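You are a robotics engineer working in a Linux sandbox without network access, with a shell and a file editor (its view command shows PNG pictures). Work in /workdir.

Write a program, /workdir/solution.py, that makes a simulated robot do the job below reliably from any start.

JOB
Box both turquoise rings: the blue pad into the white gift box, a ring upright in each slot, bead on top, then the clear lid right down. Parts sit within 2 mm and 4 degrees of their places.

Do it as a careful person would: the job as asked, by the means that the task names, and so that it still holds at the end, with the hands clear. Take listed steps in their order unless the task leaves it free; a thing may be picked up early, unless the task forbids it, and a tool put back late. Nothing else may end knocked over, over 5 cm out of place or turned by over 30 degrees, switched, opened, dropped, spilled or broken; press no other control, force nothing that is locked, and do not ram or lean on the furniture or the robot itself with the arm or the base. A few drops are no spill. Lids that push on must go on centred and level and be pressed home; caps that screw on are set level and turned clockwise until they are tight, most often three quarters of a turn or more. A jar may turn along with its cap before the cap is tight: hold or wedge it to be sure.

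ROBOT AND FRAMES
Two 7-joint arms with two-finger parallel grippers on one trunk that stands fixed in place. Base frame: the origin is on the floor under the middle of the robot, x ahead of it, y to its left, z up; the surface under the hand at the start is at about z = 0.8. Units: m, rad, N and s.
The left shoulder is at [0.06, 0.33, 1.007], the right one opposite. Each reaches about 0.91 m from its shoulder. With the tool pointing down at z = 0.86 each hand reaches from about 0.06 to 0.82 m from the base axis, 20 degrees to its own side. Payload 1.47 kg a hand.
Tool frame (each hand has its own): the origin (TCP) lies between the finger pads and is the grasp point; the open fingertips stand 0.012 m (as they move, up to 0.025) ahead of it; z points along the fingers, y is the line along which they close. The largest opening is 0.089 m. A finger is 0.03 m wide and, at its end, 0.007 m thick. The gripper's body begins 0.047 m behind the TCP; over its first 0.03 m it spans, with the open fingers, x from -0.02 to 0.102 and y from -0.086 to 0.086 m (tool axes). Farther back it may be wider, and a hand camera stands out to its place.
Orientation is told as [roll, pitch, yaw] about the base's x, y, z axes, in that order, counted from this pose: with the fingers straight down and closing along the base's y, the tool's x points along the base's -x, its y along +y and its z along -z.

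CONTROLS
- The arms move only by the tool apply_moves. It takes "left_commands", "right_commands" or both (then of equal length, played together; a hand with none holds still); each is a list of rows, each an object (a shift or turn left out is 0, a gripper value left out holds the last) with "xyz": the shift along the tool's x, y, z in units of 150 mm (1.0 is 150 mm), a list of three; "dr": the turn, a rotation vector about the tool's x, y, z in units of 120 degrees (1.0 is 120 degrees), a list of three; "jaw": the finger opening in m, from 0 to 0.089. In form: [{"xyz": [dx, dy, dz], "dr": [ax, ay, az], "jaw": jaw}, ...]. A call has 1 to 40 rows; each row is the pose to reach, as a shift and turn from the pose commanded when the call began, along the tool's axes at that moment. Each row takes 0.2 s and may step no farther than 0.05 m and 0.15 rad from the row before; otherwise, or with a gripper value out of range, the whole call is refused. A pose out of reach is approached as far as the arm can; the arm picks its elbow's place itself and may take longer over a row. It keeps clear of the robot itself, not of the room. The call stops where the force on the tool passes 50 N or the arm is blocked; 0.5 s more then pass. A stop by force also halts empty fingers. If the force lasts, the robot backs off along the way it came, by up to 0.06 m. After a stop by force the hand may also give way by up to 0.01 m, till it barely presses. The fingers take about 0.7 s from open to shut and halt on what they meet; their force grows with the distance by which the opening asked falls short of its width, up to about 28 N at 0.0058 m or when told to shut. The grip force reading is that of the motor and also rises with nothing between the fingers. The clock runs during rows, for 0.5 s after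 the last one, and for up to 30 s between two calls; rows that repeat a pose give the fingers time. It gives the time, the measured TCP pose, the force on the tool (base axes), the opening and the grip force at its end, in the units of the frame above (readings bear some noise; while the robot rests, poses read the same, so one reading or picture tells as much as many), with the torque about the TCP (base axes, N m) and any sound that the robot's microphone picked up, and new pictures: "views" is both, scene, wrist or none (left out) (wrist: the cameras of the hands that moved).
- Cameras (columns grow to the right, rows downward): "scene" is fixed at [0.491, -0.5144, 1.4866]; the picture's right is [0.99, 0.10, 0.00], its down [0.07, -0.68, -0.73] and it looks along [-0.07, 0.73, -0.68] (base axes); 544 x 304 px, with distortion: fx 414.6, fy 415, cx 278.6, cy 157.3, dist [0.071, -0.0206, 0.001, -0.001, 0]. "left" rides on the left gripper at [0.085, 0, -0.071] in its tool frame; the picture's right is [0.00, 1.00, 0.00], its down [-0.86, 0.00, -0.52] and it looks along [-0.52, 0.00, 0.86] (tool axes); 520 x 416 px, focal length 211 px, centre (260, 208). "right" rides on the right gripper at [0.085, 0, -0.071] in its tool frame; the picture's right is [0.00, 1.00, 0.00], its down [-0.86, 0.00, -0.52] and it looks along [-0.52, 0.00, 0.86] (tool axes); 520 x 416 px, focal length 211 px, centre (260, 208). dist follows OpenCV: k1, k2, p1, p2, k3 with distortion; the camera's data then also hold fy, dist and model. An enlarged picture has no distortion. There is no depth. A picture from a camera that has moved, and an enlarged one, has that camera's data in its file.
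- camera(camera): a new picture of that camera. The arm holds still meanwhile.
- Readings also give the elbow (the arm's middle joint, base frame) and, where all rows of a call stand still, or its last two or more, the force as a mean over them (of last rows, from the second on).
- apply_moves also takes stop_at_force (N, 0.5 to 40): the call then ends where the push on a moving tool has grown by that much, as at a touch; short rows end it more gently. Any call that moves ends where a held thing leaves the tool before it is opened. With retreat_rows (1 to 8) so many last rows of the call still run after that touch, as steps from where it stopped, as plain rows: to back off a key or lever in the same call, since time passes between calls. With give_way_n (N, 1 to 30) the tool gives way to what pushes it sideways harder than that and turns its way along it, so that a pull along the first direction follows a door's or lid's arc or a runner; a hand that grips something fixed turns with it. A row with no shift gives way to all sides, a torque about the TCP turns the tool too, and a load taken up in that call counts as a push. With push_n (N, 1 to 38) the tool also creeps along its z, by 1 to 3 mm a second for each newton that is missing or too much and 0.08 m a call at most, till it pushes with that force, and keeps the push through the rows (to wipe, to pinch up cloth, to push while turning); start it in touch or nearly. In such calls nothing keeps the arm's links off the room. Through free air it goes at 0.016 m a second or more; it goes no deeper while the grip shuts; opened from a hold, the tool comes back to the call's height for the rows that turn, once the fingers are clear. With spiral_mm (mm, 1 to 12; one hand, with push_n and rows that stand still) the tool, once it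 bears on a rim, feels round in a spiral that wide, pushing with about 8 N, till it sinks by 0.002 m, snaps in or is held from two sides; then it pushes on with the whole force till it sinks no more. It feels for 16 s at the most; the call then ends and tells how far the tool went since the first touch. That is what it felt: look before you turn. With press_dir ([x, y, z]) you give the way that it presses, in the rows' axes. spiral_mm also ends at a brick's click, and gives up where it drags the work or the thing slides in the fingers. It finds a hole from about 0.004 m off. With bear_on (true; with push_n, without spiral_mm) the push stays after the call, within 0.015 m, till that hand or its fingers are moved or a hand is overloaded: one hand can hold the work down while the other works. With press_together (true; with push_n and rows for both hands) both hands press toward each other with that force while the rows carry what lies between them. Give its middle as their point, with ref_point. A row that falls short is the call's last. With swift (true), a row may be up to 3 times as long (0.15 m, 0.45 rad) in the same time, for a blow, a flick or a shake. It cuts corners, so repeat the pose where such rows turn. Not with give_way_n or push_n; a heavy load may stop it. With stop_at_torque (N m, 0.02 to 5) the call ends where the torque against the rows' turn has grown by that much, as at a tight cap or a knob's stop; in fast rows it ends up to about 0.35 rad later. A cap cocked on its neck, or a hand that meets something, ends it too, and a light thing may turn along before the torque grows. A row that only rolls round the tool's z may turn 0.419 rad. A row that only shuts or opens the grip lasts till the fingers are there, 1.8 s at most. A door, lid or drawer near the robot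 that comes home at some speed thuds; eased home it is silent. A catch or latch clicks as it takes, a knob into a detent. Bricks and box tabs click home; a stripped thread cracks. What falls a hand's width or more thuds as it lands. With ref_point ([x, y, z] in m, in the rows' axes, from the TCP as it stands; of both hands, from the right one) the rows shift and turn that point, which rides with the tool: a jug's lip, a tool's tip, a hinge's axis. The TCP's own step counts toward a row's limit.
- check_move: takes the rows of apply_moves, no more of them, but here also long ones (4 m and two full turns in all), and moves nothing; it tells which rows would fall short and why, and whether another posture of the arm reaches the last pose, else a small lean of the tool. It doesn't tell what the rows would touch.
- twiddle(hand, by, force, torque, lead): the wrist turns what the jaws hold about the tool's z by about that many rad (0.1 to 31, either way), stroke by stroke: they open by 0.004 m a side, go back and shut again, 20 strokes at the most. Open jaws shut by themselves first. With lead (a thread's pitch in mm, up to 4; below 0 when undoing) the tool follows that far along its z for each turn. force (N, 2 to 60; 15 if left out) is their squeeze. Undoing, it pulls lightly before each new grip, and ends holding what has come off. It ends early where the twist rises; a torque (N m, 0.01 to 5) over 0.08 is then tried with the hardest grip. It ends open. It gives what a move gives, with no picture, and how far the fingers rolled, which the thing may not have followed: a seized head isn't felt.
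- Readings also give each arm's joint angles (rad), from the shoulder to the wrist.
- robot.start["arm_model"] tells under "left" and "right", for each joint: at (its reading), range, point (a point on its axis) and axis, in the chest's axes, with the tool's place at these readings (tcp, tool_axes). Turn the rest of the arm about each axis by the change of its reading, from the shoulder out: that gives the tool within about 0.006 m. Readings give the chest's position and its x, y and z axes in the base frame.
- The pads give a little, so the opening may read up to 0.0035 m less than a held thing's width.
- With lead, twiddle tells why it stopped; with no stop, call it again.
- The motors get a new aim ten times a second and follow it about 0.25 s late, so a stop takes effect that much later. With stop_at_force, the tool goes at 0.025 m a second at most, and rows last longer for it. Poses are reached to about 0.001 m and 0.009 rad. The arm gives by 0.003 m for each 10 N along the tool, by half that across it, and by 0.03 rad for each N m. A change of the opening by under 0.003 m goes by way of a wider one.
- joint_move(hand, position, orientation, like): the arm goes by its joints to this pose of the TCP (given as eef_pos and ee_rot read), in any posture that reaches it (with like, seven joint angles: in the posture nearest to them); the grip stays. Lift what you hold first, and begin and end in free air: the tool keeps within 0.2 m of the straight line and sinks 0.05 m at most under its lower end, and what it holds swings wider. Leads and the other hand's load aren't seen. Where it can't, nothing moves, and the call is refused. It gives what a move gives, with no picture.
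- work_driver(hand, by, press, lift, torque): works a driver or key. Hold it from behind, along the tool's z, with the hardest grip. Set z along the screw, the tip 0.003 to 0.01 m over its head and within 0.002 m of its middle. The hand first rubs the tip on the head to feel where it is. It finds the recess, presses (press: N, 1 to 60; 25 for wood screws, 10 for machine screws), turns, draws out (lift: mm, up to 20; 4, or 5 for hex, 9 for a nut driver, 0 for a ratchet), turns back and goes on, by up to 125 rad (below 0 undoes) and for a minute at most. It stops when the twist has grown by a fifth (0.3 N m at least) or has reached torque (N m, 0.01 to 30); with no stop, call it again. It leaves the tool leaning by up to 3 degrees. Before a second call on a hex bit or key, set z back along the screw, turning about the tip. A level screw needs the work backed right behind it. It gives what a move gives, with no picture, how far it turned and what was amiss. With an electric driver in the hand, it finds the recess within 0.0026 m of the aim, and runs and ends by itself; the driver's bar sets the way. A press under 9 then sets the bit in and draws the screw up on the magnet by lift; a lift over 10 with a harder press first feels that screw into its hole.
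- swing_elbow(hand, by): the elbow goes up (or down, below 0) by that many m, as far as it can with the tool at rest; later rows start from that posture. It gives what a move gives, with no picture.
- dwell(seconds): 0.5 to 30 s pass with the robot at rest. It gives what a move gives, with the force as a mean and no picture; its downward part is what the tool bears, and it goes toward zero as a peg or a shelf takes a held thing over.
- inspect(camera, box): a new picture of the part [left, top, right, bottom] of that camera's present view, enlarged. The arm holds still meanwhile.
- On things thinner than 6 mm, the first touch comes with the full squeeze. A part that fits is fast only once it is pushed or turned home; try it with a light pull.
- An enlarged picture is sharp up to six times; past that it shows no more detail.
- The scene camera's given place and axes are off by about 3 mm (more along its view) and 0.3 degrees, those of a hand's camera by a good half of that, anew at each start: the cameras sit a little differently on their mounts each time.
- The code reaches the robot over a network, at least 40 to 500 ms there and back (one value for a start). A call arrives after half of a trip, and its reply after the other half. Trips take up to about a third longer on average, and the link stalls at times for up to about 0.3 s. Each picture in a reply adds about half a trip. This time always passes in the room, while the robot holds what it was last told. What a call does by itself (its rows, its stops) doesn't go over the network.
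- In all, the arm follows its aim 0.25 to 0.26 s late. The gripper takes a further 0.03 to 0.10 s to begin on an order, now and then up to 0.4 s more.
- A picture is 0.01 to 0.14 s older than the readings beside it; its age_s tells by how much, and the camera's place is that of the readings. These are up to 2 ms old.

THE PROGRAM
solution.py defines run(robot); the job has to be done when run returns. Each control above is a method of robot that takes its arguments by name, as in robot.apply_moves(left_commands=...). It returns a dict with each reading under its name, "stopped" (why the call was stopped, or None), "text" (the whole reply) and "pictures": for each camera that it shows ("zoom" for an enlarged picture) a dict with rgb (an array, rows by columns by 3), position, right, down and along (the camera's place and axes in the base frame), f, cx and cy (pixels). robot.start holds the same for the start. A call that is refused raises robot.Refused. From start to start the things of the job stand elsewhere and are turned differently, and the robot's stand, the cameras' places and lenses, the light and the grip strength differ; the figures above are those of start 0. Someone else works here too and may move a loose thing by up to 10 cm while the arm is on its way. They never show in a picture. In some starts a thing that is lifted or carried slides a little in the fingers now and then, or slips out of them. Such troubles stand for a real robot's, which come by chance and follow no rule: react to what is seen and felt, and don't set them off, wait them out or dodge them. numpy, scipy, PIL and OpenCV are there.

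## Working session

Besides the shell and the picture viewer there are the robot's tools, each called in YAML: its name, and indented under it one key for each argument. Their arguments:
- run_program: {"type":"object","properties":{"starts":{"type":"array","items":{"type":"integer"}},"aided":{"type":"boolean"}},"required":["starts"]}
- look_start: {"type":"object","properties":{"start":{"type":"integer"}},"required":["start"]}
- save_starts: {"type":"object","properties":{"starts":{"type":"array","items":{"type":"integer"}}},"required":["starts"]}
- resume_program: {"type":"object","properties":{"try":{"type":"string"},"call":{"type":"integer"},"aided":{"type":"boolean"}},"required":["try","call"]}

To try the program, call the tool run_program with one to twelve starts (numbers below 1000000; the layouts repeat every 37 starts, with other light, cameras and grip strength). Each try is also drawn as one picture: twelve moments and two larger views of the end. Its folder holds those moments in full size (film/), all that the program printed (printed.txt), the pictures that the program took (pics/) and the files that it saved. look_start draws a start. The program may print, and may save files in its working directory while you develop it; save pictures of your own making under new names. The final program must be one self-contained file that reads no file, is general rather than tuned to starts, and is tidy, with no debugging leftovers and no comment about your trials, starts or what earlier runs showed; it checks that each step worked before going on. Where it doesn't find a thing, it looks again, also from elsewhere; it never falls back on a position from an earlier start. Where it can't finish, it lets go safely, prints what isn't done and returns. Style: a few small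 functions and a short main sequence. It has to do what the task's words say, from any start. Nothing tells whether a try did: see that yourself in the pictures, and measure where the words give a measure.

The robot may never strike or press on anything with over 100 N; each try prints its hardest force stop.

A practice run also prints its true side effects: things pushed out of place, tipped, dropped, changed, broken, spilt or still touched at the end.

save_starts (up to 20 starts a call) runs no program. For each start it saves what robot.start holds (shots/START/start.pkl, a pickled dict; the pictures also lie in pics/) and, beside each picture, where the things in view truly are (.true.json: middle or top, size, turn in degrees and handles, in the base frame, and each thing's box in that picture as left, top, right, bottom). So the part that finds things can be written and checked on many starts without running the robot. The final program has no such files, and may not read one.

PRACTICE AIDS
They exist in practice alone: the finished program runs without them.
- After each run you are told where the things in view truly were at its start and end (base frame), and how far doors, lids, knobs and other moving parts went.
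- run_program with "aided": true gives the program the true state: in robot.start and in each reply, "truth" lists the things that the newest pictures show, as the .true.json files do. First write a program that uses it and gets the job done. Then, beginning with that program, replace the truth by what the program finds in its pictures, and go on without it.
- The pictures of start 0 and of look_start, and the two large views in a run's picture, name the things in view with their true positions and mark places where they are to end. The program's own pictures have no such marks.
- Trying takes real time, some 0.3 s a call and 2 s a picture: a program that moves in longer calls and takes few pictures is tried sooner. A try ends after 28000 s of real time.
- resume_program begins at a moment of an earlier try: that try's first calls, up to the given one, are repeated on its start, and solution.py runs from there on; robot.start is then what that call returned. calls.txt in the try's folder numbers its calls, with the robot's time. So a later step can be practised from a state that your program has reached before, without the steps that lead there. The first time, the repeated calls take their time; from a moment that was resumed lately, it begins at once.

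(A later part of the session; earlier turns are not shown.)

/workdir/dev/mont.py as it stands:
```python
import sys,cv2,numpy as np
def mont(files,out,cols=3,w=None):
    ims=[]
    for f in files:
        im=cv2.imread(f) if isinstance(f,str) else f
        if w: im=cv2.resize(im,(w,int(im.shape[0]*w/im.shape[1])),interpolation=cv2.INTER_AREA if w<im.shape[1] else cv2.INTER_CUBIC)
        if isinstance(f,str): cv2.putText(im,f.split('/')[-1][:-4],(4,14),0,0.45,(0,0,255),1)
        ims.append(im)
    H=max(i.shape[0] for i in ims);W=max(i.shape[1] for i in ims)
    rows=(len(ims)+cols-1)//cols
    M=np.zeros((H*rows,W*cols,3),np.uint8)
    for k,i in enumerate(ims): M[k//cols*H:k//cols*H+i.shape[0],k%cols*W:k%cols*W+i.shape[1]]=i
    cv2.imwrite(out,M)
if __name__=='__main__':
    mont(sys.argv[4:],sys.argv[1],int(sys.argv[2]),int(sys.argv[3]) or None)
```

```bash
cd /workdir && ls -la . src dev && cat src/a_geom.py
```

```text
.:
total 48
drwxr-xr-x  9 agent agent 4096 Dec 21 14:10 .
drwxr-xr-x 22 root  root  4096 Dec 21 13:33 ..
drwxr-xr-x  2 agent agent 4096 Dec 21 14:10 dev
drwxr-xr-x  2 agent agent 4096 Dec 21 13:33 pics
drwxr-xr-x 10 agent agent 4096 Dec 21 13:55 runs
drwxr-xr-x 39 agent agent 4096 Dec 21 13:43 shots
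-rw-r--r--  1 agent agent 4408 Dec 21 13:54 solution.py
drwxr-xr-x  2 agent agent 4096 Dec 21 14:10 src
drwxr-xr-x  3 agent agent 4096 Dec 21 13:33 start0
-rw-r--r--  1 agent agent  774 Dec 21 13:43 summ.py
drwxr-xr-x  2 agent agent 4096 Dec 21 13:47 view

dev:
total 80
drwxr-xr-x 2 agent agent 4096 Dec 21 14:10 .
drwxr-xr-x 9 agent agent 4096 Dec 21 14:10 ..
-rw-r--r-- 1 agent agent 1963 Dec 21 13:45 base.py
-rw-r--r-- 1 agent agent 1329 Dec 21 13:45 explore1.py
-rw-r--r-- 1 agent agent 1895 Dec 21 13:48 explore2.py
-rw-r--r-- 1 agent agent  961 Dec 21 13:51 explore3.py
-rw-r--r-- 1 agent agent 2439 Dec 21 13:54 explore4.py
-rw-r--r-- 1 agent agent 1117 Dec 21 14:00 m1.py
-rw-r--r-- 1 agent agent  808 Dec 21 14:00 m2.py
-rw-r--r-- 1 agent agent 2455 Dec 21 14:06 m3.py
-rw-r--r-- 1 agent agent 2215 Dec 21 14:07 m4.py
-rw-r--r-- 1 agent agent 3249 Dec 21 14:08 m5.py
-rw-r--r-- 1 agent agent 5229 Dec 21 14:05 meas.py
-rw-r--r-- 1 agent agent  760 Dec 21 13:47 mont.py
-rw-r--r-- 1 agent agent  721 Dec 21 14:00 mounts.pkl
-rw-r--r-- 1 agent agent  721 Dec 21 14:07 mounts2.pkl
-rw-r--r-- 1 agent agent  939 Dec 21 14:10 off.py
-rw-r--r-- 1 agent agent  372 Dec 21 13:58 t1.py
-rw-r--r-- 1 agent agent 2059 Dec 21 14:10 t2.py

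src:
total 28
drwxr-xr-x 2 agent agent  4096 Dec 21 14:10 .
drwxr-xr-x 9 agent agent  4096 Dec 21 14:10 ..
-rw-r--r-- 1 agent agent  8133 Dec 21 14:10 a_geom.py
-rw-r--r-- 1 agent agent 11131 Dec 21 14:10 b_vision.py
"""Box two rings: the pad into the gift box, a ring into each slot, the lid on top.

Lengths are in mm and angles in degrees; a pose is a 4 x 4 matrix in the base frame.
Every part is found by fitting its outline to pictures from the hand cameras.
"""
from collections import namedtuple
from itertools import product

import cv2
import numpy as np
from numpy.linalg import inv, norm
from scipy.spatial.transform import Rotation

TABLE = 800.0


class Trouble(Exception):
    """A step did not work out; it can be tried again after a new look."""


# ---------------------------------------------------------------- poses

def shift(x=0.0, y=0.0, z=0.0):
    pose = np.eye(4)
    pose[:3, 3] = x, y, z
    return pose


def turn(x=0.0, y=0.0, z=0.0):
    """The turn by a rotation vector."""
    pose = np.eye(4)
    pose[:3, :3] = Rotation.from_rotvec([x, y, z], degrees=True).as_matrix()
    return pose


def turn_of(pose):
    return Rotation.from_matrix(pose[:3, :3]).as_rotvec(degrees=True)


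def moved(pose, points):
    return np.asarray(points, float) @ pose[:3, :3].T + pose[:3, 3]


def unit(vectors):
    return vectors / np.maximum(norm(vectors, axis=-1, keepdims=True), 1e-9)


def heading(pose):
    return np.degrees(np.arctan2(pose[1, 0], pose[0, 0]))


def tilt(pose):
    return np.degrees(np.arccos(np.clip(pose[2, 2], -1, 1)))


def levelled(pose):
    return shift(*pose[:3, 3]) @ turn(z=heading(pose))


def gap(a, b):
    """Distance and angle between two poses."""
    step = inv(a) @ b
    return norm(step[:3, 3]), norm(turn_of(step))


# ---------------------------------------------------------------- shapes

def cuboid(x, y, z):
    """Lowest and highest corner, from three ranges; a number stands for plus and minus."""
    return np.array([(-r, r) if np.isscalar(r) else sorted(r) for r in (x, y, z)], float).T


def corners(solid):
    return np.array(list(product(*solid.T)))


def walls(inner, outer, top):
    ranges = [(inner, outer), (-inner, -outer)]
    return ([cuboid(r, outer, (0, top)) for r in ranges]
            + [cuboid(outer, r, (0, top)) for r in ranges])


def rectangle(x, y, z, y0=0.0):
    ends = [(x, y0 + y, z), (-x, y0 + y, z), (-x, y0 - y, z), (x, y0 - y, z)]
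    return list(zip(ends, ends[1:] + ends[:1]))


def wireframe(x, y, top):
    posts = [((a, b, 0), (a, b, top)) for a in (x, -x) for b in (y, -y)]
    return rectangle(x, y, 0) + rectangle(x, y, top) + posts


def along_lines(lines, spacing):
    """Evenly spaced points on line segments, and the lines' directions there."""
    points, directions = [], []
    for start, end in np.array(lines, float):
        count = max(2, round(norm(end - start) / spacing))
        points += list(start + np.outer((np.arange(count) + 1) / (count + 1), end - start))
        directions += [unit(end - start)] * count
    return np.array(points), np.array(directions)


def hidden(points, eye, solids):
    """Which points cannot be seen from the eye because a solid is in between."""
    covered = np.zeros(len(points), bool)
    rays = eye - points + 1e-9
    for low, high in solids:
        a, b = (low + 0.2 - points) / rays, (high - 0.2 - points) / rays
        enter, leave = np.minimum(a, b).max(1), np.maximum(a, b).min(1)
        covered |= (enter < leave) & (leave > 0) & (enter < 1)
    return covered


class Block:
    """A part with straight edges; its origin is the middle of its foot."""

    def __init__(self, solids, lines, cue, period, clear=False):
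        self.solids, self.cue, self.period, self.clear = solids, cue, period, clear
        self.points, self.directions = along_lines(lines, 3.0)
        self.corners = np.vstack([corners(solid) for solid in solids])
        self.half, self.height = self.corners.max(0)[:2], self.corners[:, 2].max()
        self.middle = np.array([0, 0, self.height / 2])
        self.radius = norm(self.corners - self.middle, axis=1).max()

    def outline(self, eye, view):
        """Edge points and directions seen from the eye, by the colour cue that shows them."""
        seen = ~hidden(self.points, eye, self.solids)
        return [("colour", self.points[seen], self.directions[seen])]


def support(normals, half, power):
    """The points of a rounded cushion at which it has these outward normals."""
    dual = power / (power - 1)
    size = np.abs(normals * half) + 1e-9
    scale = (size ** dual).sum(-1, keepdims=True) ** (1 / power)
    return half * np.sign(normals) * size ** (dual - 1) / scale


class Ring:
    """The origin is the middle of the band, y goes through the hole, z points at the bead."""

    band_radius, band_section = 9.2, np.array([0.6, 1.45])
    bead, bead_half, bead_power = np.array([0, 0, 12.8]), np.array([7.45, 5.5, 2.6]), 2.8
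    solids = [cuboid(9.8, 1.5, 9.8), cuboid(7.5, 5.5, (9.8, 16))]
    middle, radius, period, clear = np.array([0, 0, 3.0]), 15.0, 180, False

    def band(self, count):
        """Points on the middle line of the band, and its directions there."""
        angle = np.radians(np.linspace(40, 320, count))
        sin, cos, zero = np.sin(angle), np.cos(angle), np.zeros(count)
        return self.band_radius * np.c_[sin, zero, cos], np.c_[cos, zero, -sin]

    def outline(self, eye, view):
        sight = unit(eye - self.bead)
        first = unit(np.cross(sight, [0.3, 0.5, 0.8]))
        angle = np.linspace(0, 2 * np.pi, 40, endpoint=False)[:, None]
        normals = np.cos(angle) * first + np.sin(angle) * np.cross(sight, first)
        bead = self.bead + support(normals, self.bead_half, self.bead_power)
        line, directions = self.band(36)
        across = unit(np.cross(directions, eye - line))
        section = np.c_[(across * unit(line)).sum(1), across[:, 1]]
        section = support(section, self.band_section, 3.0)
        edge = section[:, :1] * unit(line) + section[:, 1:] * [0, 1, 0]
        band, directions = np.vstack([line + edge, line - edge]), np.vstack([directions] * 2)
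        seen = ~hidden(band, eye, [cuboid(7.8, 5.8, (9.5, 15.5))])
        return [("turquoise", bead, np.cross(sight, normals)),
                ("colour", band[seen], directions[seen])]


def fingertip(opening):
    """How far the fingertips stand ahead of the TCP; the fingers swing on links."""
    return np.sqrt(55.0 ** 2 - (opening / 2 - 9.0) ** 2) - 30.8


def finger_solids(opening):
    tip, solids = fingertip(opening), []
    for side in (1, -1):
        face = side * opening / 2
        solids += [cuboid(15.5, (face, face + 7 * side), (tip - 40, tip)),
                   cuboid(15.5, (face, face + 14 * side), (tip - 60, tip - 15))]
    return solids


class Fingers:
    """The outline of a hand's own fingers, by which its camera is calibrated."""

    def outline(self, eye, view):
        tip, lines = fingertip(view.opening), []
        for side in (1, -1):
            face, plate, back = side * (view.opening / 2 + np.array([0, 2.5, 6.93]))
            lines += [((15.85, plate, tip - 1.1), (15.85, back, tip - 1.1)),
                      ((15.85, back, tip - 1.1), (15.85, back, tip - 13)),
                      ((-14.45, face, tip - 4), (-14.45, face, tip - 33))]
            if view.opening > 40:
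                lines += [((12, face, tip), (-12, face, tip))]
        return [("colour", *along_lines(lines, 1.0))]


PAD_SLOT, HOLDER_SLOT = 10.45, 20.9    # from the part's middle, along its y
BOX_FLOOR, BOX_SHOULDER = 3.8, 11.8


def slot_lines(y, top):
    return rectangle(10.55, 2.45, top, y) + rectangle(10.55, 2.45, top, -y)


PAD = Block([cuboid(22.2, 22.2, (0, 19.4))],
            wireframe(22.2, 22.2, 19.4) + slot_lines(PAD_SLOT, 19.4), "blue", 180)
HOLDER = Block([cuboid(18.8, 41.6, (0, 17.8))],
               wireframe(18.8, 41.6, 17.8) + slot_lines(HOLDER_SLOT, 17.8), "brown", 180)
BOX = Block([cuboid(28.8, 28.8, (0, BOX_FLOOR))] + walls(22.8, 28.8, BOX_SHOULDER)
            + walls(22.8, 25.4, 18.4),
            wireframe(28.8, 28.8, BOX_SHOULDER) + rectangle(25.4, 25.4, 18.4)
            + rectangle(22.8, 22.8, 18.4), "blue", 90)
LID = Block([cuboid(28.8, 28.8, (0, 34.6))], wireframe(28.8, 28.8, 34.6), "blue", 90, clear=True)
RING = Ring()
```

```bash
cd /workdir && cat src/b_vision.py && cat dev/base.py && cat dev/off.py && cat dev/t2.py
```

```text
# ---------------------------------------------------------------- pictures and fits

def turquoise(rgb):
    red, green, blue = np.moveaxis(rgb, -1, 0)
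    return (np.minimum(green, blue) - red) / (green + 20)


CUES = {
    "colour": lambda rgb: rgb,
    "turquoise": lambda rgb: 200 * np.clip(turquoise(rgb), -0.1, 0.3),
    "blue": lambda rgb: np.log((rgb[..., 2] + 10) / (rgb[..., 0] + 10)),
    "brown": lambda rgb: np.log((rgb[..., 0] + 10) / (rgb[..., 1] + 10)),
}


def sample(image, pixels):
    """The image's values at sub-pixel places, given as rows x columns x 2."""
    return cv2.remap(image, pixels.astype(np.float32), None, cv2.INTER_LINEAR,
                     borderMode=cv2.BORDER_REPLICATE)


class View:
    """A picture from a hand camera, with the poses of that camera and hand."""

    def __init__(self, picture, camera, tool, opening):
        self.rgb = cv2.GaussianBlur(picture["rgb"].astype(np.float32), (0, 0), 0.9)
        self.camera, self.tool, self.opening = camera, tool, opening
        self.eye, self.focal = camera[:3, 3], picture["f"]
        self.centre = np.array([picture["cx"], picture["cy"]]) - 0.5
        self.covers = [(tool, finger_solids(opening) + [cuboid(22, 50, (-130, -40))])]
        self.cues = {}

    def cue(self, name):
        if name not in self.cues:
            self.cues[name] = CUES[name](self.rgb)
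        return self.cues[name]

    def project(self, points):
        local = (points - self.eye) @ self.camera[:3, :3]
        return local[..., :2] / local[..., 2:] * self.focal + self.centre

    def ray(self, pixel):
        return unit(self.camera[:3, :3] @ np.r_[(pixel - self.centre) / self.focal, 1])

    def at_height(self, pixel, z):
        ray = self.ray(pixel)
        return self.eye + ray * (z - self.eye[2]) / ray[2]

    def scale(self, point):
        """Pixels per mm at a point."""
        return self.focal / ((point - self.eye) @ self.camera[:3, 2])

    def normals(self, points, directions):
        along = unit(self.project(points + 0.1 * directions) - self.project(points))
        return np.stack([-along[..., 1], along[..., 0]], -1)

    def shows(self, points, covers=()):
        """Which points lie in the picture with nothing known in front of them."""
        pixels = self.project(points)
        seen = ((pixels > 3) & (pixels < np.array(self.rgb.shape[1::-1]) - 4)).all(1)
        for pose, solids in covers:
            back = inv(pose)
            seen &= ~hidden(moved(back, points), moved(back, self.eye), solids)
        return seen

    def edges(self, cue, pixels, normals, reach):
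        """Offsets along the normals to the best edges within reach, and their strengths."""
        steps = np.arange(-reach - 1, reach + 1.01, 0.5)
        line = pixels[:, None] + steps[:, None] * normals[:, None]
        aside = 2 * normals[:, None, ::-1] * [1, -1]
        profile = sum(np.atleast_3d(sample(self.cue(cue), line + k * aside)) for k in (-1, 0, 1))
        slope, steps = norm(profile[:, 2:] - profile[:, :-2], axis=2) / 3, steps[1:-1]
        before, at, after = slope[:, :-2], slope[:, 1:-1], slope[:, 2:]
        peaks = at * (at >= before) * (at >= after)
        best = np.argmax(peaks * np.exp(-(steps[1:-1] / reach) ** 2), 1)
        before, at, after, peak = (a[np.arange(len(best)), best]
                                   for a in (before, at, after, peaks))
        fine = 0.25 * (before - after) / np.minimum(before - 2 * at + after, -1e-6)
        return steps[1:-1][best] + np.clip(fine, -0.5, 0.5), peak


def edge_errors(shape, pose, view, covers, reach):
    """Per outline point: mm to the nearest edge, its weight, and its change with the pose."""
    scale, rows = view.scale(pose[:3, 3]), []
    for cue, local, directions in shape.outline(moved(inv(pose), view.eye), view):
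        seen = view.shows(moved(pose, local), view.covers + covers)
        if not seen.any():
            continue
        local, points = local[seen], moved(pose, local[seen])
        pixels = view.project(points)
        normals = view.normals(points, directions[seen] @ pose[:3, :3].T)
        offsets, strengths = view.edges(cue, pixels, normals, max(2.0, reach * scale))
        by_shift = np.stack([((view.project(points + 0.01 * axis) - pixels) * normals).sum(1)
                             for axis in pose[:3, :3].T], 1) / (0.01 * scale)
        by_turn = np.radians(np.cross(local, by_shift))
        rows.append(np.c_[offsets / scale, np.clip(strengths / 3 - 0.3, 0, 1), by_shift, by_turn])
    return np.vstack(rows or [np.zeros((0, 8))])


def refine(shape, guess, views, spread, covers=(), reaches=(1.5, 1.0, 0.7, 0.5, 0.5)):
    """The pose that lays the outline on the pictures' edges, and the share of it that fits.

    spread tells how far the guess may be off along and about its own x, y and z.
    """
    pose, trust = guess, np.diag(0.3 / np.square(spread))
    for reach in np.repeat(reaches, 2):
        rows = np.vstack([edge_errors(shape, pose, view, list(covers), reach) for view in views])
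        if len(rows) < 15:
            return guess, 0.0
        errors, weights, slopes = rows[:, 0], rows[:, 1], rows[:, 2:]
        weighted = slopes.T * weights / (1 + (3 * errors / reach) ** 2)
        drift = inv(guess) @ pose
        pull = weighted @ errors - trust @ np.r_[drift[:3, 3], turn_of(drift)]
        step = np.linalg.solve(weighted @ slopes + trust, pull)
        pose = pose @ shift(*step[:3]) @ turn(*step[3:])
    return pose, np.mean((weights > 0.2) & (np.abs(errors) < 0.35))


def silhouette(shape, pose, view):
    """Points round a block's outer contour in a view, and their directions."""
    points = moved(pose, shape.corners)
    hull = points[cv2.convexHull(view.project(points).astype(np.float32), returnPoints=False)[:, 0]]
    return along_lines(list(zip(hull, np.roll(hull, -1, 0))), 4.0)


def scan(shape, view, guess, radius, covers=(), step=1.0):
    """The level pose near the guess at which a block's contour best shows its colour cue."""
    width = step * view.scale(guess[:3, 3])
    cue = cv2.GaussianBlur(view.cue(shape.cue), (0, 0), 0.5 * width)
    grid = np.arange(-radius, radius + 0.1, step)
    offsets = np.array(list(product(grid, grid, [0.0])))
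    best = (-1.0, guess)
    for yaw in np.arange(0, 90 if np.ptp(shape.half) == 0 else 180, 3.0 * step):
        pose = levelled(guess) @ turn(z=yaw)
        points, directions = silhouette(shape, pose, view)
        seen = view.shows(points, view.covers + list(covers))
        if seen.mean() < 0.4:
            continue
        inward = width * view.normals(points[seen], directions[seen])
        pixels = view.project(points[seen] + offsets[:, None])
        rise = sample(cue, pixels + inward) - sample(cue, pixels - inward)
        scores = (rise / (np.abs(rise) + 0.08)).mean(1)
        if scores.max() > best[0]:
            best = (scores.max(), shift(*offsets[scores.argmax()]) @ pose)
    return best[1], best[0]


def bead_blobs(view):
    """Pixel lists of the turquoise patches in a view."""
    mask = (turquoise(view.rgb) > 0.1) & (view.rgb[..., 1] > 45)
    contours, _ = cv2.findContours(mask.astype(np.uint8), cv2.RETR_EXTERNAL, cv2.CHAIN_APPROX_NONE)
    return [contour[:, 0].astype(np.float32) for contour in contours]


def bead_near(view, point):
    """The contour of the bead-sized turquoise patch nearest to a point, or None."""
    scale, pixel = view.scale(point), view.project(point)
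    hulls = [cv2.convexHull(blob)[:, 0] for blob in bead_blobs(view)]
    hulls = [hull for hull in hulls if 30 < cv2.contourArea(hull) / scale ** 2 < 260]
    return min(hulls, key=lambda hull: norm(middle_of(hull) - pixel), default=None)


def middle_of(contour):
    moments = cv2.moments(contour)
    return np.array([moments["m10"], moments["m01"]]) / moments["m00"]


def meeting_point(views, pixels):
    """The point nearest to the rays through these pixels, and its largest miss."""
    sides = [np.eye(3) - np.outer(view.ray(pixel), view.ray(pixel))
             for view, pixel in zip(views, pixels)]
    point = np.linalg.solve(sum(sides), sum(side @ view.eye for side, view in zip(sides, views)))
    return point, max(norm(side @ (point - view.eye)) for side, view in zip(sides, views))


def ring_turns(step=7.0):
    """Evenly spread orientations of a ring, from upright to a little beyond lying."""
    angles = [(around, slant, spin - around)
              for slant in np.arange(0, 106, step)
              for around in np.linspace(0, 360, 1 + int(360 / step * np.sin(np.radians(slant))),
                                        endpoint=False)
              for spin in np.arange(0, 180, step)]
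    return Rotation.from_euler("ZYZ", angles, degrees=True).as_matrix()


def ring_scores(view, contour, bead, turns):
    """How well each orientation about the bead explains the band's lines and the bead's shape."""
    scale = view.scale(bead)
    dx, dy = (cv2.Sobel(view.rgb, cv2.CV_32F, *order) / 8 for order in ((1, 0), (0, 1)))
    grain = np.dstack([(dx * dx - dy * dy).sum(2), 2 * (dx * dy).sum(2)])
    grain = grain / (norm(grain, axis=2, keepdims=True) + 25)
    grain = cv2.GaussianBlur(grain, (0, 0), 0.7 * scale)
    cv2.fillConvexPoly(grain, contour.astype(np.int32), (0, 0))
    line, directions = RING.band(20)
    points = bead + (line - RING.bead) @ turns.transpose(0, 2, 1)
    x, y = np.moveaxis(view.normals(points, directions @ turns.transpose(0, 2, 1)), -1, 0)
    band = (sample(grain, view.project(points)) * np.stack([x * x - y * y, 2 * x * y], -1)).sum(2)
    sight, misfit = unit(bead - view.eye), 0.0
    rim = np.array([view.ray(pixel) for pixel in contour]) * norm(bead - view.eye)
    for angle in np.radians(np.arange(0, 180, 30)):
        across = unit(np.cross(sight, view.camera[:3, :2] @ [np.cos(angle), np.sin(angle)]))
        local = across @ turns
        width = 2 * (support(local, RING.bead_half, RING.bead_power) * local).sum(1)
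        misfit = misfit + np.abs(width - np.ptp(rim @ across)) / 6
    return band.mean(1) - 0.12 * misfit


def find_ring(views, near, covers):
    """A ring's whole pose from views of it from two sides, and the share of it that fits."""
    contours = [bead_near(view, near) for view in views]
    if any(contour is None for contour in contours):
        return None, 0.0
    bead, miss = meeting_point(views, [middle_of(contour) for contour in contours])
    if miss > 2.5:
        return None, 0.0
    turns = ring_turns()
    lowest = bead[2] - RING.bead[2] * turns[:, 2, 2] - RING.band_radius * norm(turns[:, 2, ::2], axis=1)
    turns = turns[lowest > TABLE - 4]
    scores = sum(ring_scores(view, contour, bead, turns) for view, contour in zip(views, contours))
    fits = []
    for _ in range(4):
        guess, best = shift(*bead), turns[scores.argmax()]
        guess[:3, :3] = best
        fits.append(refine(RING, guess @ shift(*-RING.bead), views, (2, 2, 2, 6, 6, 6), covers))
        alike = (turns[:, :, 2] @ best[:, 2] > 0.98) & (np.abs(turns[:, :, 0] @ best[:, 0]) > 0.97)
        scores = np.where(alike, -np.inf, scores)
    return max(fits, key=lambda fit: fit[1])
import numpy as np, cv2, pickle
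from scipy.spatial.transform import Rotation as Rot
R0 = np.diag([-1.0, 1.0, -1.0])
def rot_of(rpy): return Rot.from_euler('xyz', rpy).as_matrix() @ R0
def rpy_of(R): return Rot.from_matrix(R @ R0).as_euler('xyz')
class Arm:
    def __init__(s, robot, side, st):
        s.robot, s.side, s.st = robot, side, st
    @property
    def pos(s): return np.array(s.st['r'][s.side+'_eef_pos'])
    @property
    def R(s): return rot_of(s.st['r'][s.side+'_ee_rot'])
    def rows(s, p, R, jaw=None, step=0.045, n=None):
        d = s.R.T @ (np.asarray(p) - s.pos); w = Rot.from_matrix(s.R.T @ R).as_rotvec()
        n = n or int(max(1, np.ceil(np.linalg.norm(d)/step), np.ceil(np.linalg.norm(w)/0.14)))
        rows = []
        for k in range(1, n+1):
            r = {'xyz': (d*k/n/0.15).tolist(), 'dr': (w*k/n/np.radians(120)).tolist()}
            if jaw is not None: r['jaw'] = float(jaw)
            rows.append(r)
        return rows
    def send(s, rows, **kw):
        r = s.robot.apply_moves(**{s.side+'_commands': rows}, **kw)
        s.st['r'] = {**s.st['r'], **r}
        return r
    def go(s, p, R=None, jaw=None, step=0.045, n=None, **kw):
        R = s.R if R is None else R
        r = s.send(s.rows(p, R, jaw, step, n), **kw)
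        print('go', s.side, np.round(p,4), 'err mm', np.round((s.pos-p)*1000,1), 'deg', np.round(np.degrees(Rot.from_matrix(s.R@R.T).as_rotvec()),2), r['stopped'], 't', r['t'], 'F', r.get(s.side+'_force'), 'open', r.get(s.side+'_opening'))
        return r
def project(pic, P):
    d = np.asarray(P) - pic['position']
    z = d @ pic['along']
    return np.stack([pic['cx'] + pic['f']*(d@pic['right'])/z, pic['cy'] + pic['f']*(d@pic['down'])/z], -1)
def zoom(arm, pic, P, half):
    u, v = project(pic, P)
    r = arm.robot.inspect(camera=arm.side, box=[int(u-half), int(v-half*0.8), int(u+half), int(v+half*0.8)])
    return r
def save(name, obj):
    pickle.dump(obj, open(name+'.pkl', 'wb'))
import pickle,sys,time
exec(open('/workdir/src/a_geom.py').read()+open('/workdir/src/b_vision.py').read())
sys.path.insert(0,'/workdir/dev')
from mont import mont
np.set_printoptions(precision=2,suppress=True,linewidth=170)
def P4(p,R):
    T=np.eye(4);T[:3,:3]=R;T[:3,3]=np.array(p)*1000;return T
NOM=P4([0.085,0,-0.0706],Rotation.from_matrix(np.array([[0,1,0],[-0.856,0,-0.517],[-0.517,0,0.856]]).T).as_matrix())
def desc(T): return f'{T[:3,3]} yaw {heading(T):.1f} tilt {tilt(T):.1f}'
def overlay(view,shape,pose,covers=(),im=None,col=(0,0,255)):
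    if im is None: im=np.ascontiguousarray(np.clip(view.rgb,0,255).astype(np.uint8)[:,:,::-1])
    for cue,loc,d in shape.outline(moved(inv(pose),view.eye),view):
        if not len(loc): continue
        P=moved(pose,loc); P=P[view.shows(P,view.covers+list(covers))]
        for p in view.project(P): cv2.circle(im,tuple(np.round(p*16).astype(int)),16,col,-1,cv2.LINE_AA,4)
    return im
exec(open('/workdir/dev/off.py').read())
m2=pickle.load(open('dev/mounts2.pkl','rb')); rng=np.random.default_rng(0); ims=[]
SH={'gift box':BOX,'slotted pad':PAD,'clear lid':LID,'ring holder':HOLDER}
for s in (9,5,24,4):
    log=pickle.load(open(f'runs/007_start{s}/log.pkl','rb')); mount={}
    for side in ('left','right'):
        es=[e for e in log if e['tag']=='fingers' and e['side']==side]; vs=[]
        for e in (es[1],es[4]):
            v=View(e['pic'],NOM,np.eye(4),e['opening']*1000); v.covers=[]; vs.append(v)
        T,q=refine(Fingers(),np.eye(4),vs,(4,4,4,0.15,0.15,0.15),reaches=(7,5,3,1.5,0.7,0.5))
        mount[side]=inv(T)@NOM
        print(s,side,'mount',mount[side][:3,3]-NOM[:3,3],turn_of(inv(NOM)@mount[side]),round(q,2),m2[s,side][:3]*1000 if (s,side) in m2 else '')
    def mk(e): T=P4(e['pos'],e['R']); return View(e['pic'],T@mount[e['side']],T,e['opening']*1000)
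    H=[e for e in log if e['tag']=='ring holder'][0]['truth']; H=shift(*np.array(H['centre'][:2])*1000,800)@turn(z=H['yaw'])
    for name,sh in SH.items():
        out=[];t0=time.time()
        for e in [e for e in log if e['tag']==name][:4]:
            v=mk(e); t=e['truth']; g=shift(*(np.array(t['centre'][:2])*1000+rng.uniform(-8,8,2)),800)
            p,sc=scan(sh,v,g,12); p2,q=refine(sh,p,[v],(2,2,1,1,1,3))
            out.append(np.r_[p2[:3,3]-[t['centre'][0]*1000,t['centre'][1]*1000,800],(heading(p2)-t['yaw']+45)%90-45,tilt(p2),sc,q])
        print(' ',name,round((time.time()-t0)/len(out),2),'s',*[o for o in out])
    es=[e for e in log if e['tag']=='turquoise ring']
    for i in range(0,len(es),4):
        for pair in((0,1),(1,2),(0,2),(1,3)):
            vs=[mk(es[i+k]) for k in pair]; t=es[i]['truth'];t0=time.time()
            p,q=find_ring(vs,np.array(t['centre'])*1000,[(H,HOLDER.solids)])
            print('   ring',t['yaw'],t['tilt'],pair,desc(p),Rotation.from_matrix(p[:3,:3]).as_euler('ZYX',degrees=True),round(q,2),round(time.time()-t0,2))
            if t['tilt']==20: ims+= [overlay(v,RING,p) for v in vs]
mont(ims,'view/a.png',4,390)
```

```bash
cd /workdir && cat summ.py && python3 summ.py 2>/dev/null | head -80; cat shots/0/pics/000_right.true.json | head -c 3000; ls runs; cat dev/mont.py; cat dev/explore4.py
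```

```text
import json,pickle
for s in range(37):
    th={}
    for c in ['scene','left','right']:
        for t in json.load(open(f'shots/{s}/pics/000_{c}.true.json'))['things']:
            th.setdefault((t['name'],tuple(t['centre'])),[t,''])
            if 'box' in t: th[(t['name'],tuple(t['centre']))][1]+=c[0]
    d=pickle.load(open(f'shots/{s}/start.pkl','rb'))
    print('==',s,d['left_eef_pos'],d['right_eef_pos'],d['chest position'],d['pictures']['scene']['position'])
    oth=[]
    for k,(t,c) in sorted(th.items()):
        if t['name'] in('gift box','slotted pad','turquoise ring','clear lid','ring holder'):
            print('   ',t['name'],t['centre'],t.get('size'),t.get('yaw'),t.get('tilt'),c)
        else: oth.append((t['name'],t['centre']))
    print('    ',oth)
== 0 [0.3909, 0.248, 1.0565] [0.3571, -0.1608, 1.0939] [0.0001, 0.0, 1.007] [ 0.491  -0.5144  1.4866]
    clear lid [0.648, -0.022, 0.817] [0.058, 0.058, 0.035] 7.0 0 slr
    gift box [0.605, 0.083, 0.809] [0.058, 0.058, 0.019] 157.0 0 slr
    ring holder [0.47, 0.083, 0.809] [0.038, 0.084, 0.018] -90.0 0 slr
    slotted pad [0.649, 0.195, 0.81] [0.045, 0.045, 0.02] 29.0 0 slr
    turquoise ring [0.481, 0.007, 0.813] [0.02, 0.011, 0.026] -51.0 0 slr
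    turquoise ring [0.509, -0.08, 0.813] [0.02, 0.011, 0.026] 36.0 0 slr
     [('drying cloth', [0.551, 0.353, 0.801]), ('lamp shade', [0.617, -0.393, 1.149]), ('side nippers', [0.477, -0.294, 0.806]), ('side nippers handle', [0.514, -0.299, 0.806])]
== 1 [0.3939, 0.2428, 1.0582] [0.3778, -0.1028, 1.0814] [-0.0001, -0.0001, 1.007] [0.7428 0.6228 1.3751]
    clear lid [0.494, -0.029, 0.817] [0.058, 0.058, 0.035] -55.0 0 slr
    gift box [0.617, 0.17, 0.809] [0.058, 0.058, 0.019] 133.0 0 slr
    ring holder [0.47, 0.083, 0.809] [0.038, 0.084, 0.018] -90.0 0 slr
    slotted pad [0.456, 0.195, 0.81] [0.045, 0.045, 0.02] -93.0 0 slr
    turquoise ring [0.4, 0.018, 0.813] [0.02, 0.011, 0.026] 169.0 0 slr
    turquoise ring [0.592, 0.041, 0.813] [0.02, 0.011, 0.026] 1.0 0 sr
     [('drying cloth', [0.551, 0.353, 0.801]), ('lamp shade', [0.617, -0.393, 1.149]), ('side nippers', [0.476, -0.294, 0.806]), ('side nippers handle', [0.514, -0.299, 0.806])]
== 2 [0.3809, 0.0913, 1.1154] [0.398, -0.236, 1.0951] [-0.0, -0.0001, 1.007] [ 0.7939 -0.361   1.541 ]
    clear lid [0.533, -0.144, 0.817] [0.058, 0.058, 0.035] -166.0 0 slr
    gift box [0.609, -0.031, 0.809] [0.058, 0.058, 0.019] 61.0 0 slr
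    ring holder [0.47, -0.017, 0.809] [0.038, 0.084, 0.018] -90.0 0 slr
    slotted pad [0.53, 0.074, 0.81] [0.045, 0.045, 0.02] -101.0 0 slr
    turquoise ring [0.433, -0.117, 0.813] [0.02, 0.011, 0.026] 62.0 0 slr
    turquoise ring [0.47, -0.057, 0.813] [0.02, 0.011, 0.026] 18.0 0 slr
     [('drying cloth', [0.551, 0.253, 0.801]), ('round-nose pliers', [0.704, -0.374, 0.805]), ('round-nose pliers handle', [0.674, -0.4, 0.806]), ('side nippers', [0.476, -0.394, 0.806]), ('side nippers handle', [0.514, -0.399, 0.806])]
== 3 [0.4616, 0.0283, 1.017] [0.3316, -0.2085, 1.121] [0.0001, 0.0001, 1.007] [ 0.1709 -0.6268  1.4449]
    clear lid [0.52, -0.257, 0.817] [0.058, 0.058, 0.035] -95.0 0 slr
    gift box [0.567, -0.106, 0.809] [0.058, 0.058, 0.019] 166.0 0 slr
    ring holder [0.47, -0.067, 0.809] [0.038, 0.084, 0.018] -90.0 0 slr
    slotted pad [0.57, 0.019, 0.81] [0.045, 0.045, 0.02] 88.0 0 slr
    turquoise ring [0.432, -0.249, 0.813] [0.02, 0.011, 0.026] 167.0 0 slr
    turquoise ring [0.505, -0.146, 0.813] [0.02, 0.011, 0.026] 138.0 0 slr
     [('buffing block', [0.796, -0.164, 0.824]), ('drying cloth', [0.551, 0.203, 0.801]), ('side nippers', [0.476, -0.444, 0.806]), ('side nippers handle', [0.514, -0.449, 0.806])]
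== 4 [0.381, 0.0896, 1.0845] [0.338, -0.1976, 1.1249] [0.0001, 0.0, 1.0069] [0.7601 0.5028 1.3737]
    clear lid [0.465, -0.104, 0.817] [0.058, 0.058, 0.035] -131.0 0 slr
    gift box [0.586, -0.13, 0.809] [0.058, 0.058, 0.019] -3.0 0 slr
    ring holder [0.525, -0.024, 0.809] [0.038, 0.084, 0.018] -97.0 0 slr
    slotted pad [0.668, -0.01, 0.81] [0.045, 0.045, 0.02] -120.0 0 slr
    turquoise ring [0.451, 0.063, 0.813] [0.02, 0.011, 0.026] -49.0 0 slr
    turquoise ring [0.545, -0.027, 0.82] [0.02, 0.011, 0.026] -97.0 0 slr
     [('drying cloth', [0.551, 0.253, 0.801]), ('lamp shade', [0.617, -0.493, 1.149]), ('side nippers', [0.476, -0.394, 0.806]), ('side nippers handle', [0.514, -0.399, 0.806])]
== 5 [0.4347, 0.1584, 1.0588] [0.3654, -0.1411, 1.0946] [0.0001, 0.0, 1.0069] [0.6422 0.5688 1.4125]
    clear lid [0.449, -0.176, 0.817] [0.058, 0.058, 0.035] 169.0 0 slr
    gift box [0.667, 0.033, 0.809] [0.058, 0.058, 0.019] 179.0 0 slr
    ring holder [0.496, -0.027, 0.809] [0.038, 0.084, 0.018] -100.0 0 slr
    slotted pad [0.452, 0.058, 0.81] [0.045, 0.045, 0.02] 99.0 0 slr
    turquoise ring [0.416, -0.106, 0.813] [0.02, 0.011, 0.026] -130.0 0 slr
    turquoise ring [0.513, -0.006, 0.813] [0.02, 0.011, 0.026] 175.0 20 slr
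     [('drying cloth', [0.551, 0.253, 0.801]), ('lamp shade', [0.617, -0.493, 1.149]), ('side nippers', [0.476, -0.394, 0.806]), ('side nippers handle', [0.514, -0.399, 0.806])]
== 6 [0.4107, 0.2133, 1.0853] [0.3556, -0.1642, 1.1035] [0.0, -0.0, 1.0072] [ 0.5958 -0.5132  1.507 ]
    clear lid [0.696, -0.083, 0.817] [0.058, 0.058, 0.035] 175.0 0 slr
    gift box [0.695, 0.063, 0.809] [0.058, 0.058, 0.019] -24.0 0 slr
    ring holder [0.52, 0.033, 0.809] [0.038, 0.084, 0.018] -90.0 0 slr
    slotted pad [0.591, 0.129, 0.81] [0.045, 0.045, 0.02] -13.0 0 slr
    turquoise ring [0.51, -0.098, 0.813] [0.02, 0.011, 0.026] -24.0 0 slr
    turquoise ring [0.585, -0.034, 0.813] [0.02, 0.011, 0.026] -78.0 0 slr
     [('drying cloth', [0.601, 0.303, 0.801]), ('side nippers', [0.527, -0.344, 0.806]), ('side nippers handle', [0.564, -0.349, 0.806])]
== 7 [0.3679, 0.1339, 1.0783] [0.3992, -0.2337, 1.0969] [0.0001, -0.0001, 1.007] [ 0.697  -0.465   1.5323]
    clear lid [0.564, -0.165, 0.817] [0.058, 0.058, 0.035] 143.0 0 slr
    gift box [0.612, 0.043, 0.809] [0.058, 0.058, 0.019] 78.0 0 slr
    ring holder [0.47, -0.067, 0.809] [0.038, 0.084, 0.018] -90.0 0 slr
    slotted pad [0.488, 0.0, 0.81] [0.045, 0.045, 0.02] -112.0 0 slr
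    turquoise ring [0.416, -0.017, 0.813] [0.02, 0.011, 0.026] 129.0 0 slr
    turquoise ring [0.583, -0.034, 0.813] [0.02, 0.011, 0.026] 26.0 0 slr
     [('drying cloth', [0.551, 0.203, 0.801]), ('side nippers', [0.476, -0.444, 0.806]), ('side nippers handle', [0.514, -0.449, 0.806])]
== 8 [0.4183, 0.1981, 1.0552] [0.452, -0.0997, 1.0541] [0.0001, 0.0, 1.0071] [0.7623 0.8079 1.7523]
    clear lid [0.717, -0.011, 0.817] [0.058, 0.058, 0.035] -136.0 0 sr
    gift box [0.59, -0.028, 0.809] [0.058, 0.058, 0.019] -54.0 0 slr
    ring holder [0.539, 0.08, 0.809] [0.038, 0.084, 0.018] -115.0 0 slr
    slotted pad [0.515, 0.17, 0.81] [0.045, 0.045, 0.02] -101.0 0 slr
    turquoise ring [0.52, 0.089, 0.82] [0.02, 0.011, 0.026] -115.0 0 slr
    turquoise ring [0.631, 0.197, 0.813] [0.02, 0.011, 0.026] -103.0 0 slr
     [('drying cloth', [0.601, 0.353, 0.801]), ('lamp shade', [0.667, -0.393, 1.149]), ('round-nose pliers', [0.754, -0.274, 0.805]), ('round-nose pliers handle', [0.724, -0.299, 0.806]), ('side nippers', [0.527, -0.294, 0.806]), ('side nippers handle', [0.564, -0.299, 0.806])]
== 9 [0.3196, 0.0213, 1.1425] [0.3887, -0.2511, 1.0778] [-0.0, -0.0001, 1.007] [0.7366 0.4392 1.3689]
    clear lid [0.542, -0.281, 0.817] [0.058, 0.058, 0.035] 112.0 0 slr
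    gift box [0.584, -0.171, 0.809] [0.058, 0.058, 0.019] -68.0 0 slr
    ring holder [0.475, -0.086, 0.809] [0.038, 0.084, 0.018] -109.0 0 slr
    slotted pad [0.655, -0.012, 0.81] [0.045, 0.045, 0.02] 12.0 0 slr
    turquoise ring [0.424, -0.16, 0.804] [0.02, 0.011, 0.026] -4.0 81 slr
    turquoise ring [0.495, -0.093, 0.82] [0.02, 0.011, 0.026] -109.0 0 slr
     [('drying cloth', [0.551, 0.153, 0.801]), ('lamp shade', [0.617, -0.593, 1.149]), ('side nippers', [0.476, -0.494, 0.806]), ('side nippers handle', [0.514, -0.499, 0.806])]
{"time_s": 0.0, "things": [{"name": "gift box", "centre": [0.605, 0.083, 0.809], "size": [0.058, 0.058, 0.019], "yaw": 157.0, "tilt": 0, "foot_top_z": [0.8, 0.819], "box": [359, 237, 388, 260]}, {"name": "slotted pad", "centre": [0.649, 0.195, 0.81], "size": [0.045, 0.045, 0.02], "yaw": 29.0, "tilt": 0, "foot_top_z": [0.8, 0.82], "box": [398, 255, 426, 279]}, {"name": "turquoise ring", "centre": [0.509, -0.08, 0.813], "size": [0.02, 0.011, 0.026], "yaw": 36.0, "tilt": 0, "foot_top_z": [0.8, 0.826], "box": [297, 213, 305, 225]}, {"name": "turquoise ring", "centre": [0.481, 0.007, 0.813], "size": [0.02, 0.011, 0.026], "yaw": -51.0, "tilt": 0, "foot_top_z": [0.8, 0.826], "box": [342, 201, 354, 212]}, {"name": "clear lid", "centre": [0.648, -0.022, 0.817], "size": [0.058, 0.058, 0.035], "yaw": 7.0, "tilt": 0, "foot_top_z": [0.8, 0.835], "box": [306, 254, 336, 285]}, {"name": "ring holder", "centre": [0.47, 0.083, 0.809], "size": [0.038, 0.084, 0.018], "yaw": -90.0, "tilt": 0, "foot_top_z": [0.8, 0.818], "box": [370, 178, 408, 221]}, {"name": "drying cloth", "centre": [0.551, 0.353, 0.801], "corners": [[0.668, 0.453, 0.805], [0.453, 0.468, 0.803], [0.433, 0.252, 0.805], [0.65, 0.236, 0.801]], "top_z": 0.806, "box": [426, 182, 520, 271]}, {"name":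 "side nippers", "centre": [0.477, -0.294, 0.806], "size": [0.1, 0.052, 0.012], "yaw": 92.0, "tilt": 0, "foot_top_z": [0.8, 0.812], "box": [163, 191, 219, 213]}, {"name": "lamp shade", "centre": [0.617, -0.393, 1.149], "handles": [[0.597, -0.384, 1.19]], "moves": "turns", "axis": [0.81, 0.59, 0.0], "pivot": [0.591, -0.41, 1.224], "now": 0.0, "shut_open": [-40.0, 40.0]}, {"name": "side nippers handle", "centre": [0.514, -0.299, 0.806], "moves": "turns", "axis": [0.0, -0.01, 1.0], "pivot": [0.491, -0.264, 0.806], "now": 25.0, "shut_open": [25.0, 0.0], "box": [172, 204, 218, 227]}]}002_start1
004_start0
005_start2
006_start0
007_start24
007_start4
007_start5
007_start9
import sys,cv2,numpy as np
def mont(files,out,cols=3,w=None):
    ims=[]
    for f in files:
        im=cv2.imread(f) if isinstance(f,str) else f
        if w: im=cv2.resize(im,(w,int(im.shape[0]*w/im.shape[1])),interpolation=cv2.INTER_AREA if w<im.shape[1] else cv2.INTER_CUBIC)
        if isinstance(f,str): cv2.putText(im,f.split('/')[-1][:-4],(4,14),0,0.45,(0,0,255),1)
        ims.append(im)
    H=max(i.shape[0] for i in ims);W=max(i.shape[1] for i in ims)
    rows=(len(ims)+cols-1)//cols
    M=np.zeros((H*rows,W*cols,3),np.uint8)
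    for k,i in enumerate(ims): M[k//cols*H:k//cols*H+i.shape[0],k%cols*W:k%cols*W+i.shape[1]]=i
    cv2.imwrite(out,M)
if __name__=='__main__':
    mont(sys.argv[4:],sys.argv[1],int(sys.argv[2]),int(sys.argv[3]) or None)
SH = {'left':np.array([0.06,0.33]),'right':np.array([0.06,-0.33])}
def snap(arm, P, rad, log, tag, extra=None):
    pic = arm.cam()
    d = P - pic['position']; z = d@pic['along']
    u, v = project(pic, P); h = max(35, pic['f']*rad/z*1.15); w = h*1.25
    u = np.clip(u, w, 520-w); v = np.clip(v, h, 416-h)
    r = arm.robot.inspect(camera=arm.side, box=[int(u-w), int(v-h), int(u-w)+int(2*w), int(v-h)+int(2*h)])
    log.append(dict(tag=tag, side=arm.side, pic=r['pictures']['zoom'], pos=arm.pos, R=arm.R, opening=arm.st['r'][arm.side+'_opening'], truth=extra))
def cam(s):
    R=s.R
    return dict(position=s.pos+R@[0.085,0,-0.0705], right=R@[0,1,0], down=R@[-0.856,0,-0.517], along=R@[-0.517,0,0.856], f=210.6,cx=260,cy=208)
Arm.cam = cam
def run(robot):
    st = {'r': dict(robot.start)}
    A = {s:Arm(robot,s,st) for s in ('left','right')}
    log=[]
    home = {'left':[0.36,0.30,1.05],'right':[0.36,-0.30,1.05]}
    for side, arm in A.items():
        sg = 1 if side=='left' else -1
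        arm.go([0.47, sg*0.2, 0.95], rot_of([0,0,0.2*sg]))
        for jaw in (0.0,0.02,0.045,0.06,0.075,0.089):
            arm.go(arm.pos, jaw=jaw)
            snap(arm, arm.pos+arm.R@[0,0,0.008], 0.02+jaw*0.42, log, 'fingers')
        arm.go(home[side], R0)
    truth = robot.start['truth']
    things = [t for t in truth if t['name'] in ('turquoise ring','clear lid','gift box','slotted pad','ring holder')]
    for side, arm in A.items():
        sg = 1 if side=='left' else -1
        for t in things:
            c = np.array(t['centre'])
            near = min(SH, key=lambda s: np.linalg.norm(c[:2]-SH[s]))
            if near!=side and t['name']!='slotted pad': continue
            if np.linalg.norm(c[:2]-SH[side])>0.69: continue
            az = np.arctan2(*(c[:2]-SH[side])[::-1])
            rad = 0.02 if 'ring' in t['name'] and 'holder' not in t['name'] else np.linalg.norm(t['size'])/2
            for dy, off, z in ((20,0.03,0.875),(70,0.0,0.865),(120,0.05,0.88),(170,0.02,0.87)):
                if t['name']=='ring holder' and dy in(70,170): continue
                Rm = rot_of([0,0,az+sg*np.radians(dy)])
                p = c - Rm[:,0]*off; p[2]=z
                arm.go(p, Rm)
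                r = robot.dwell(seconds=0.5); st['r'].update(r)
                snap(arm, c, rad, log, t['name'], t)
            arm.go(arm.pos+[0,0,0.02], rot_of([0,0,az+sg*np.radians(60)]))
        arm.go(home[side], R0)
    save('log', log)
```

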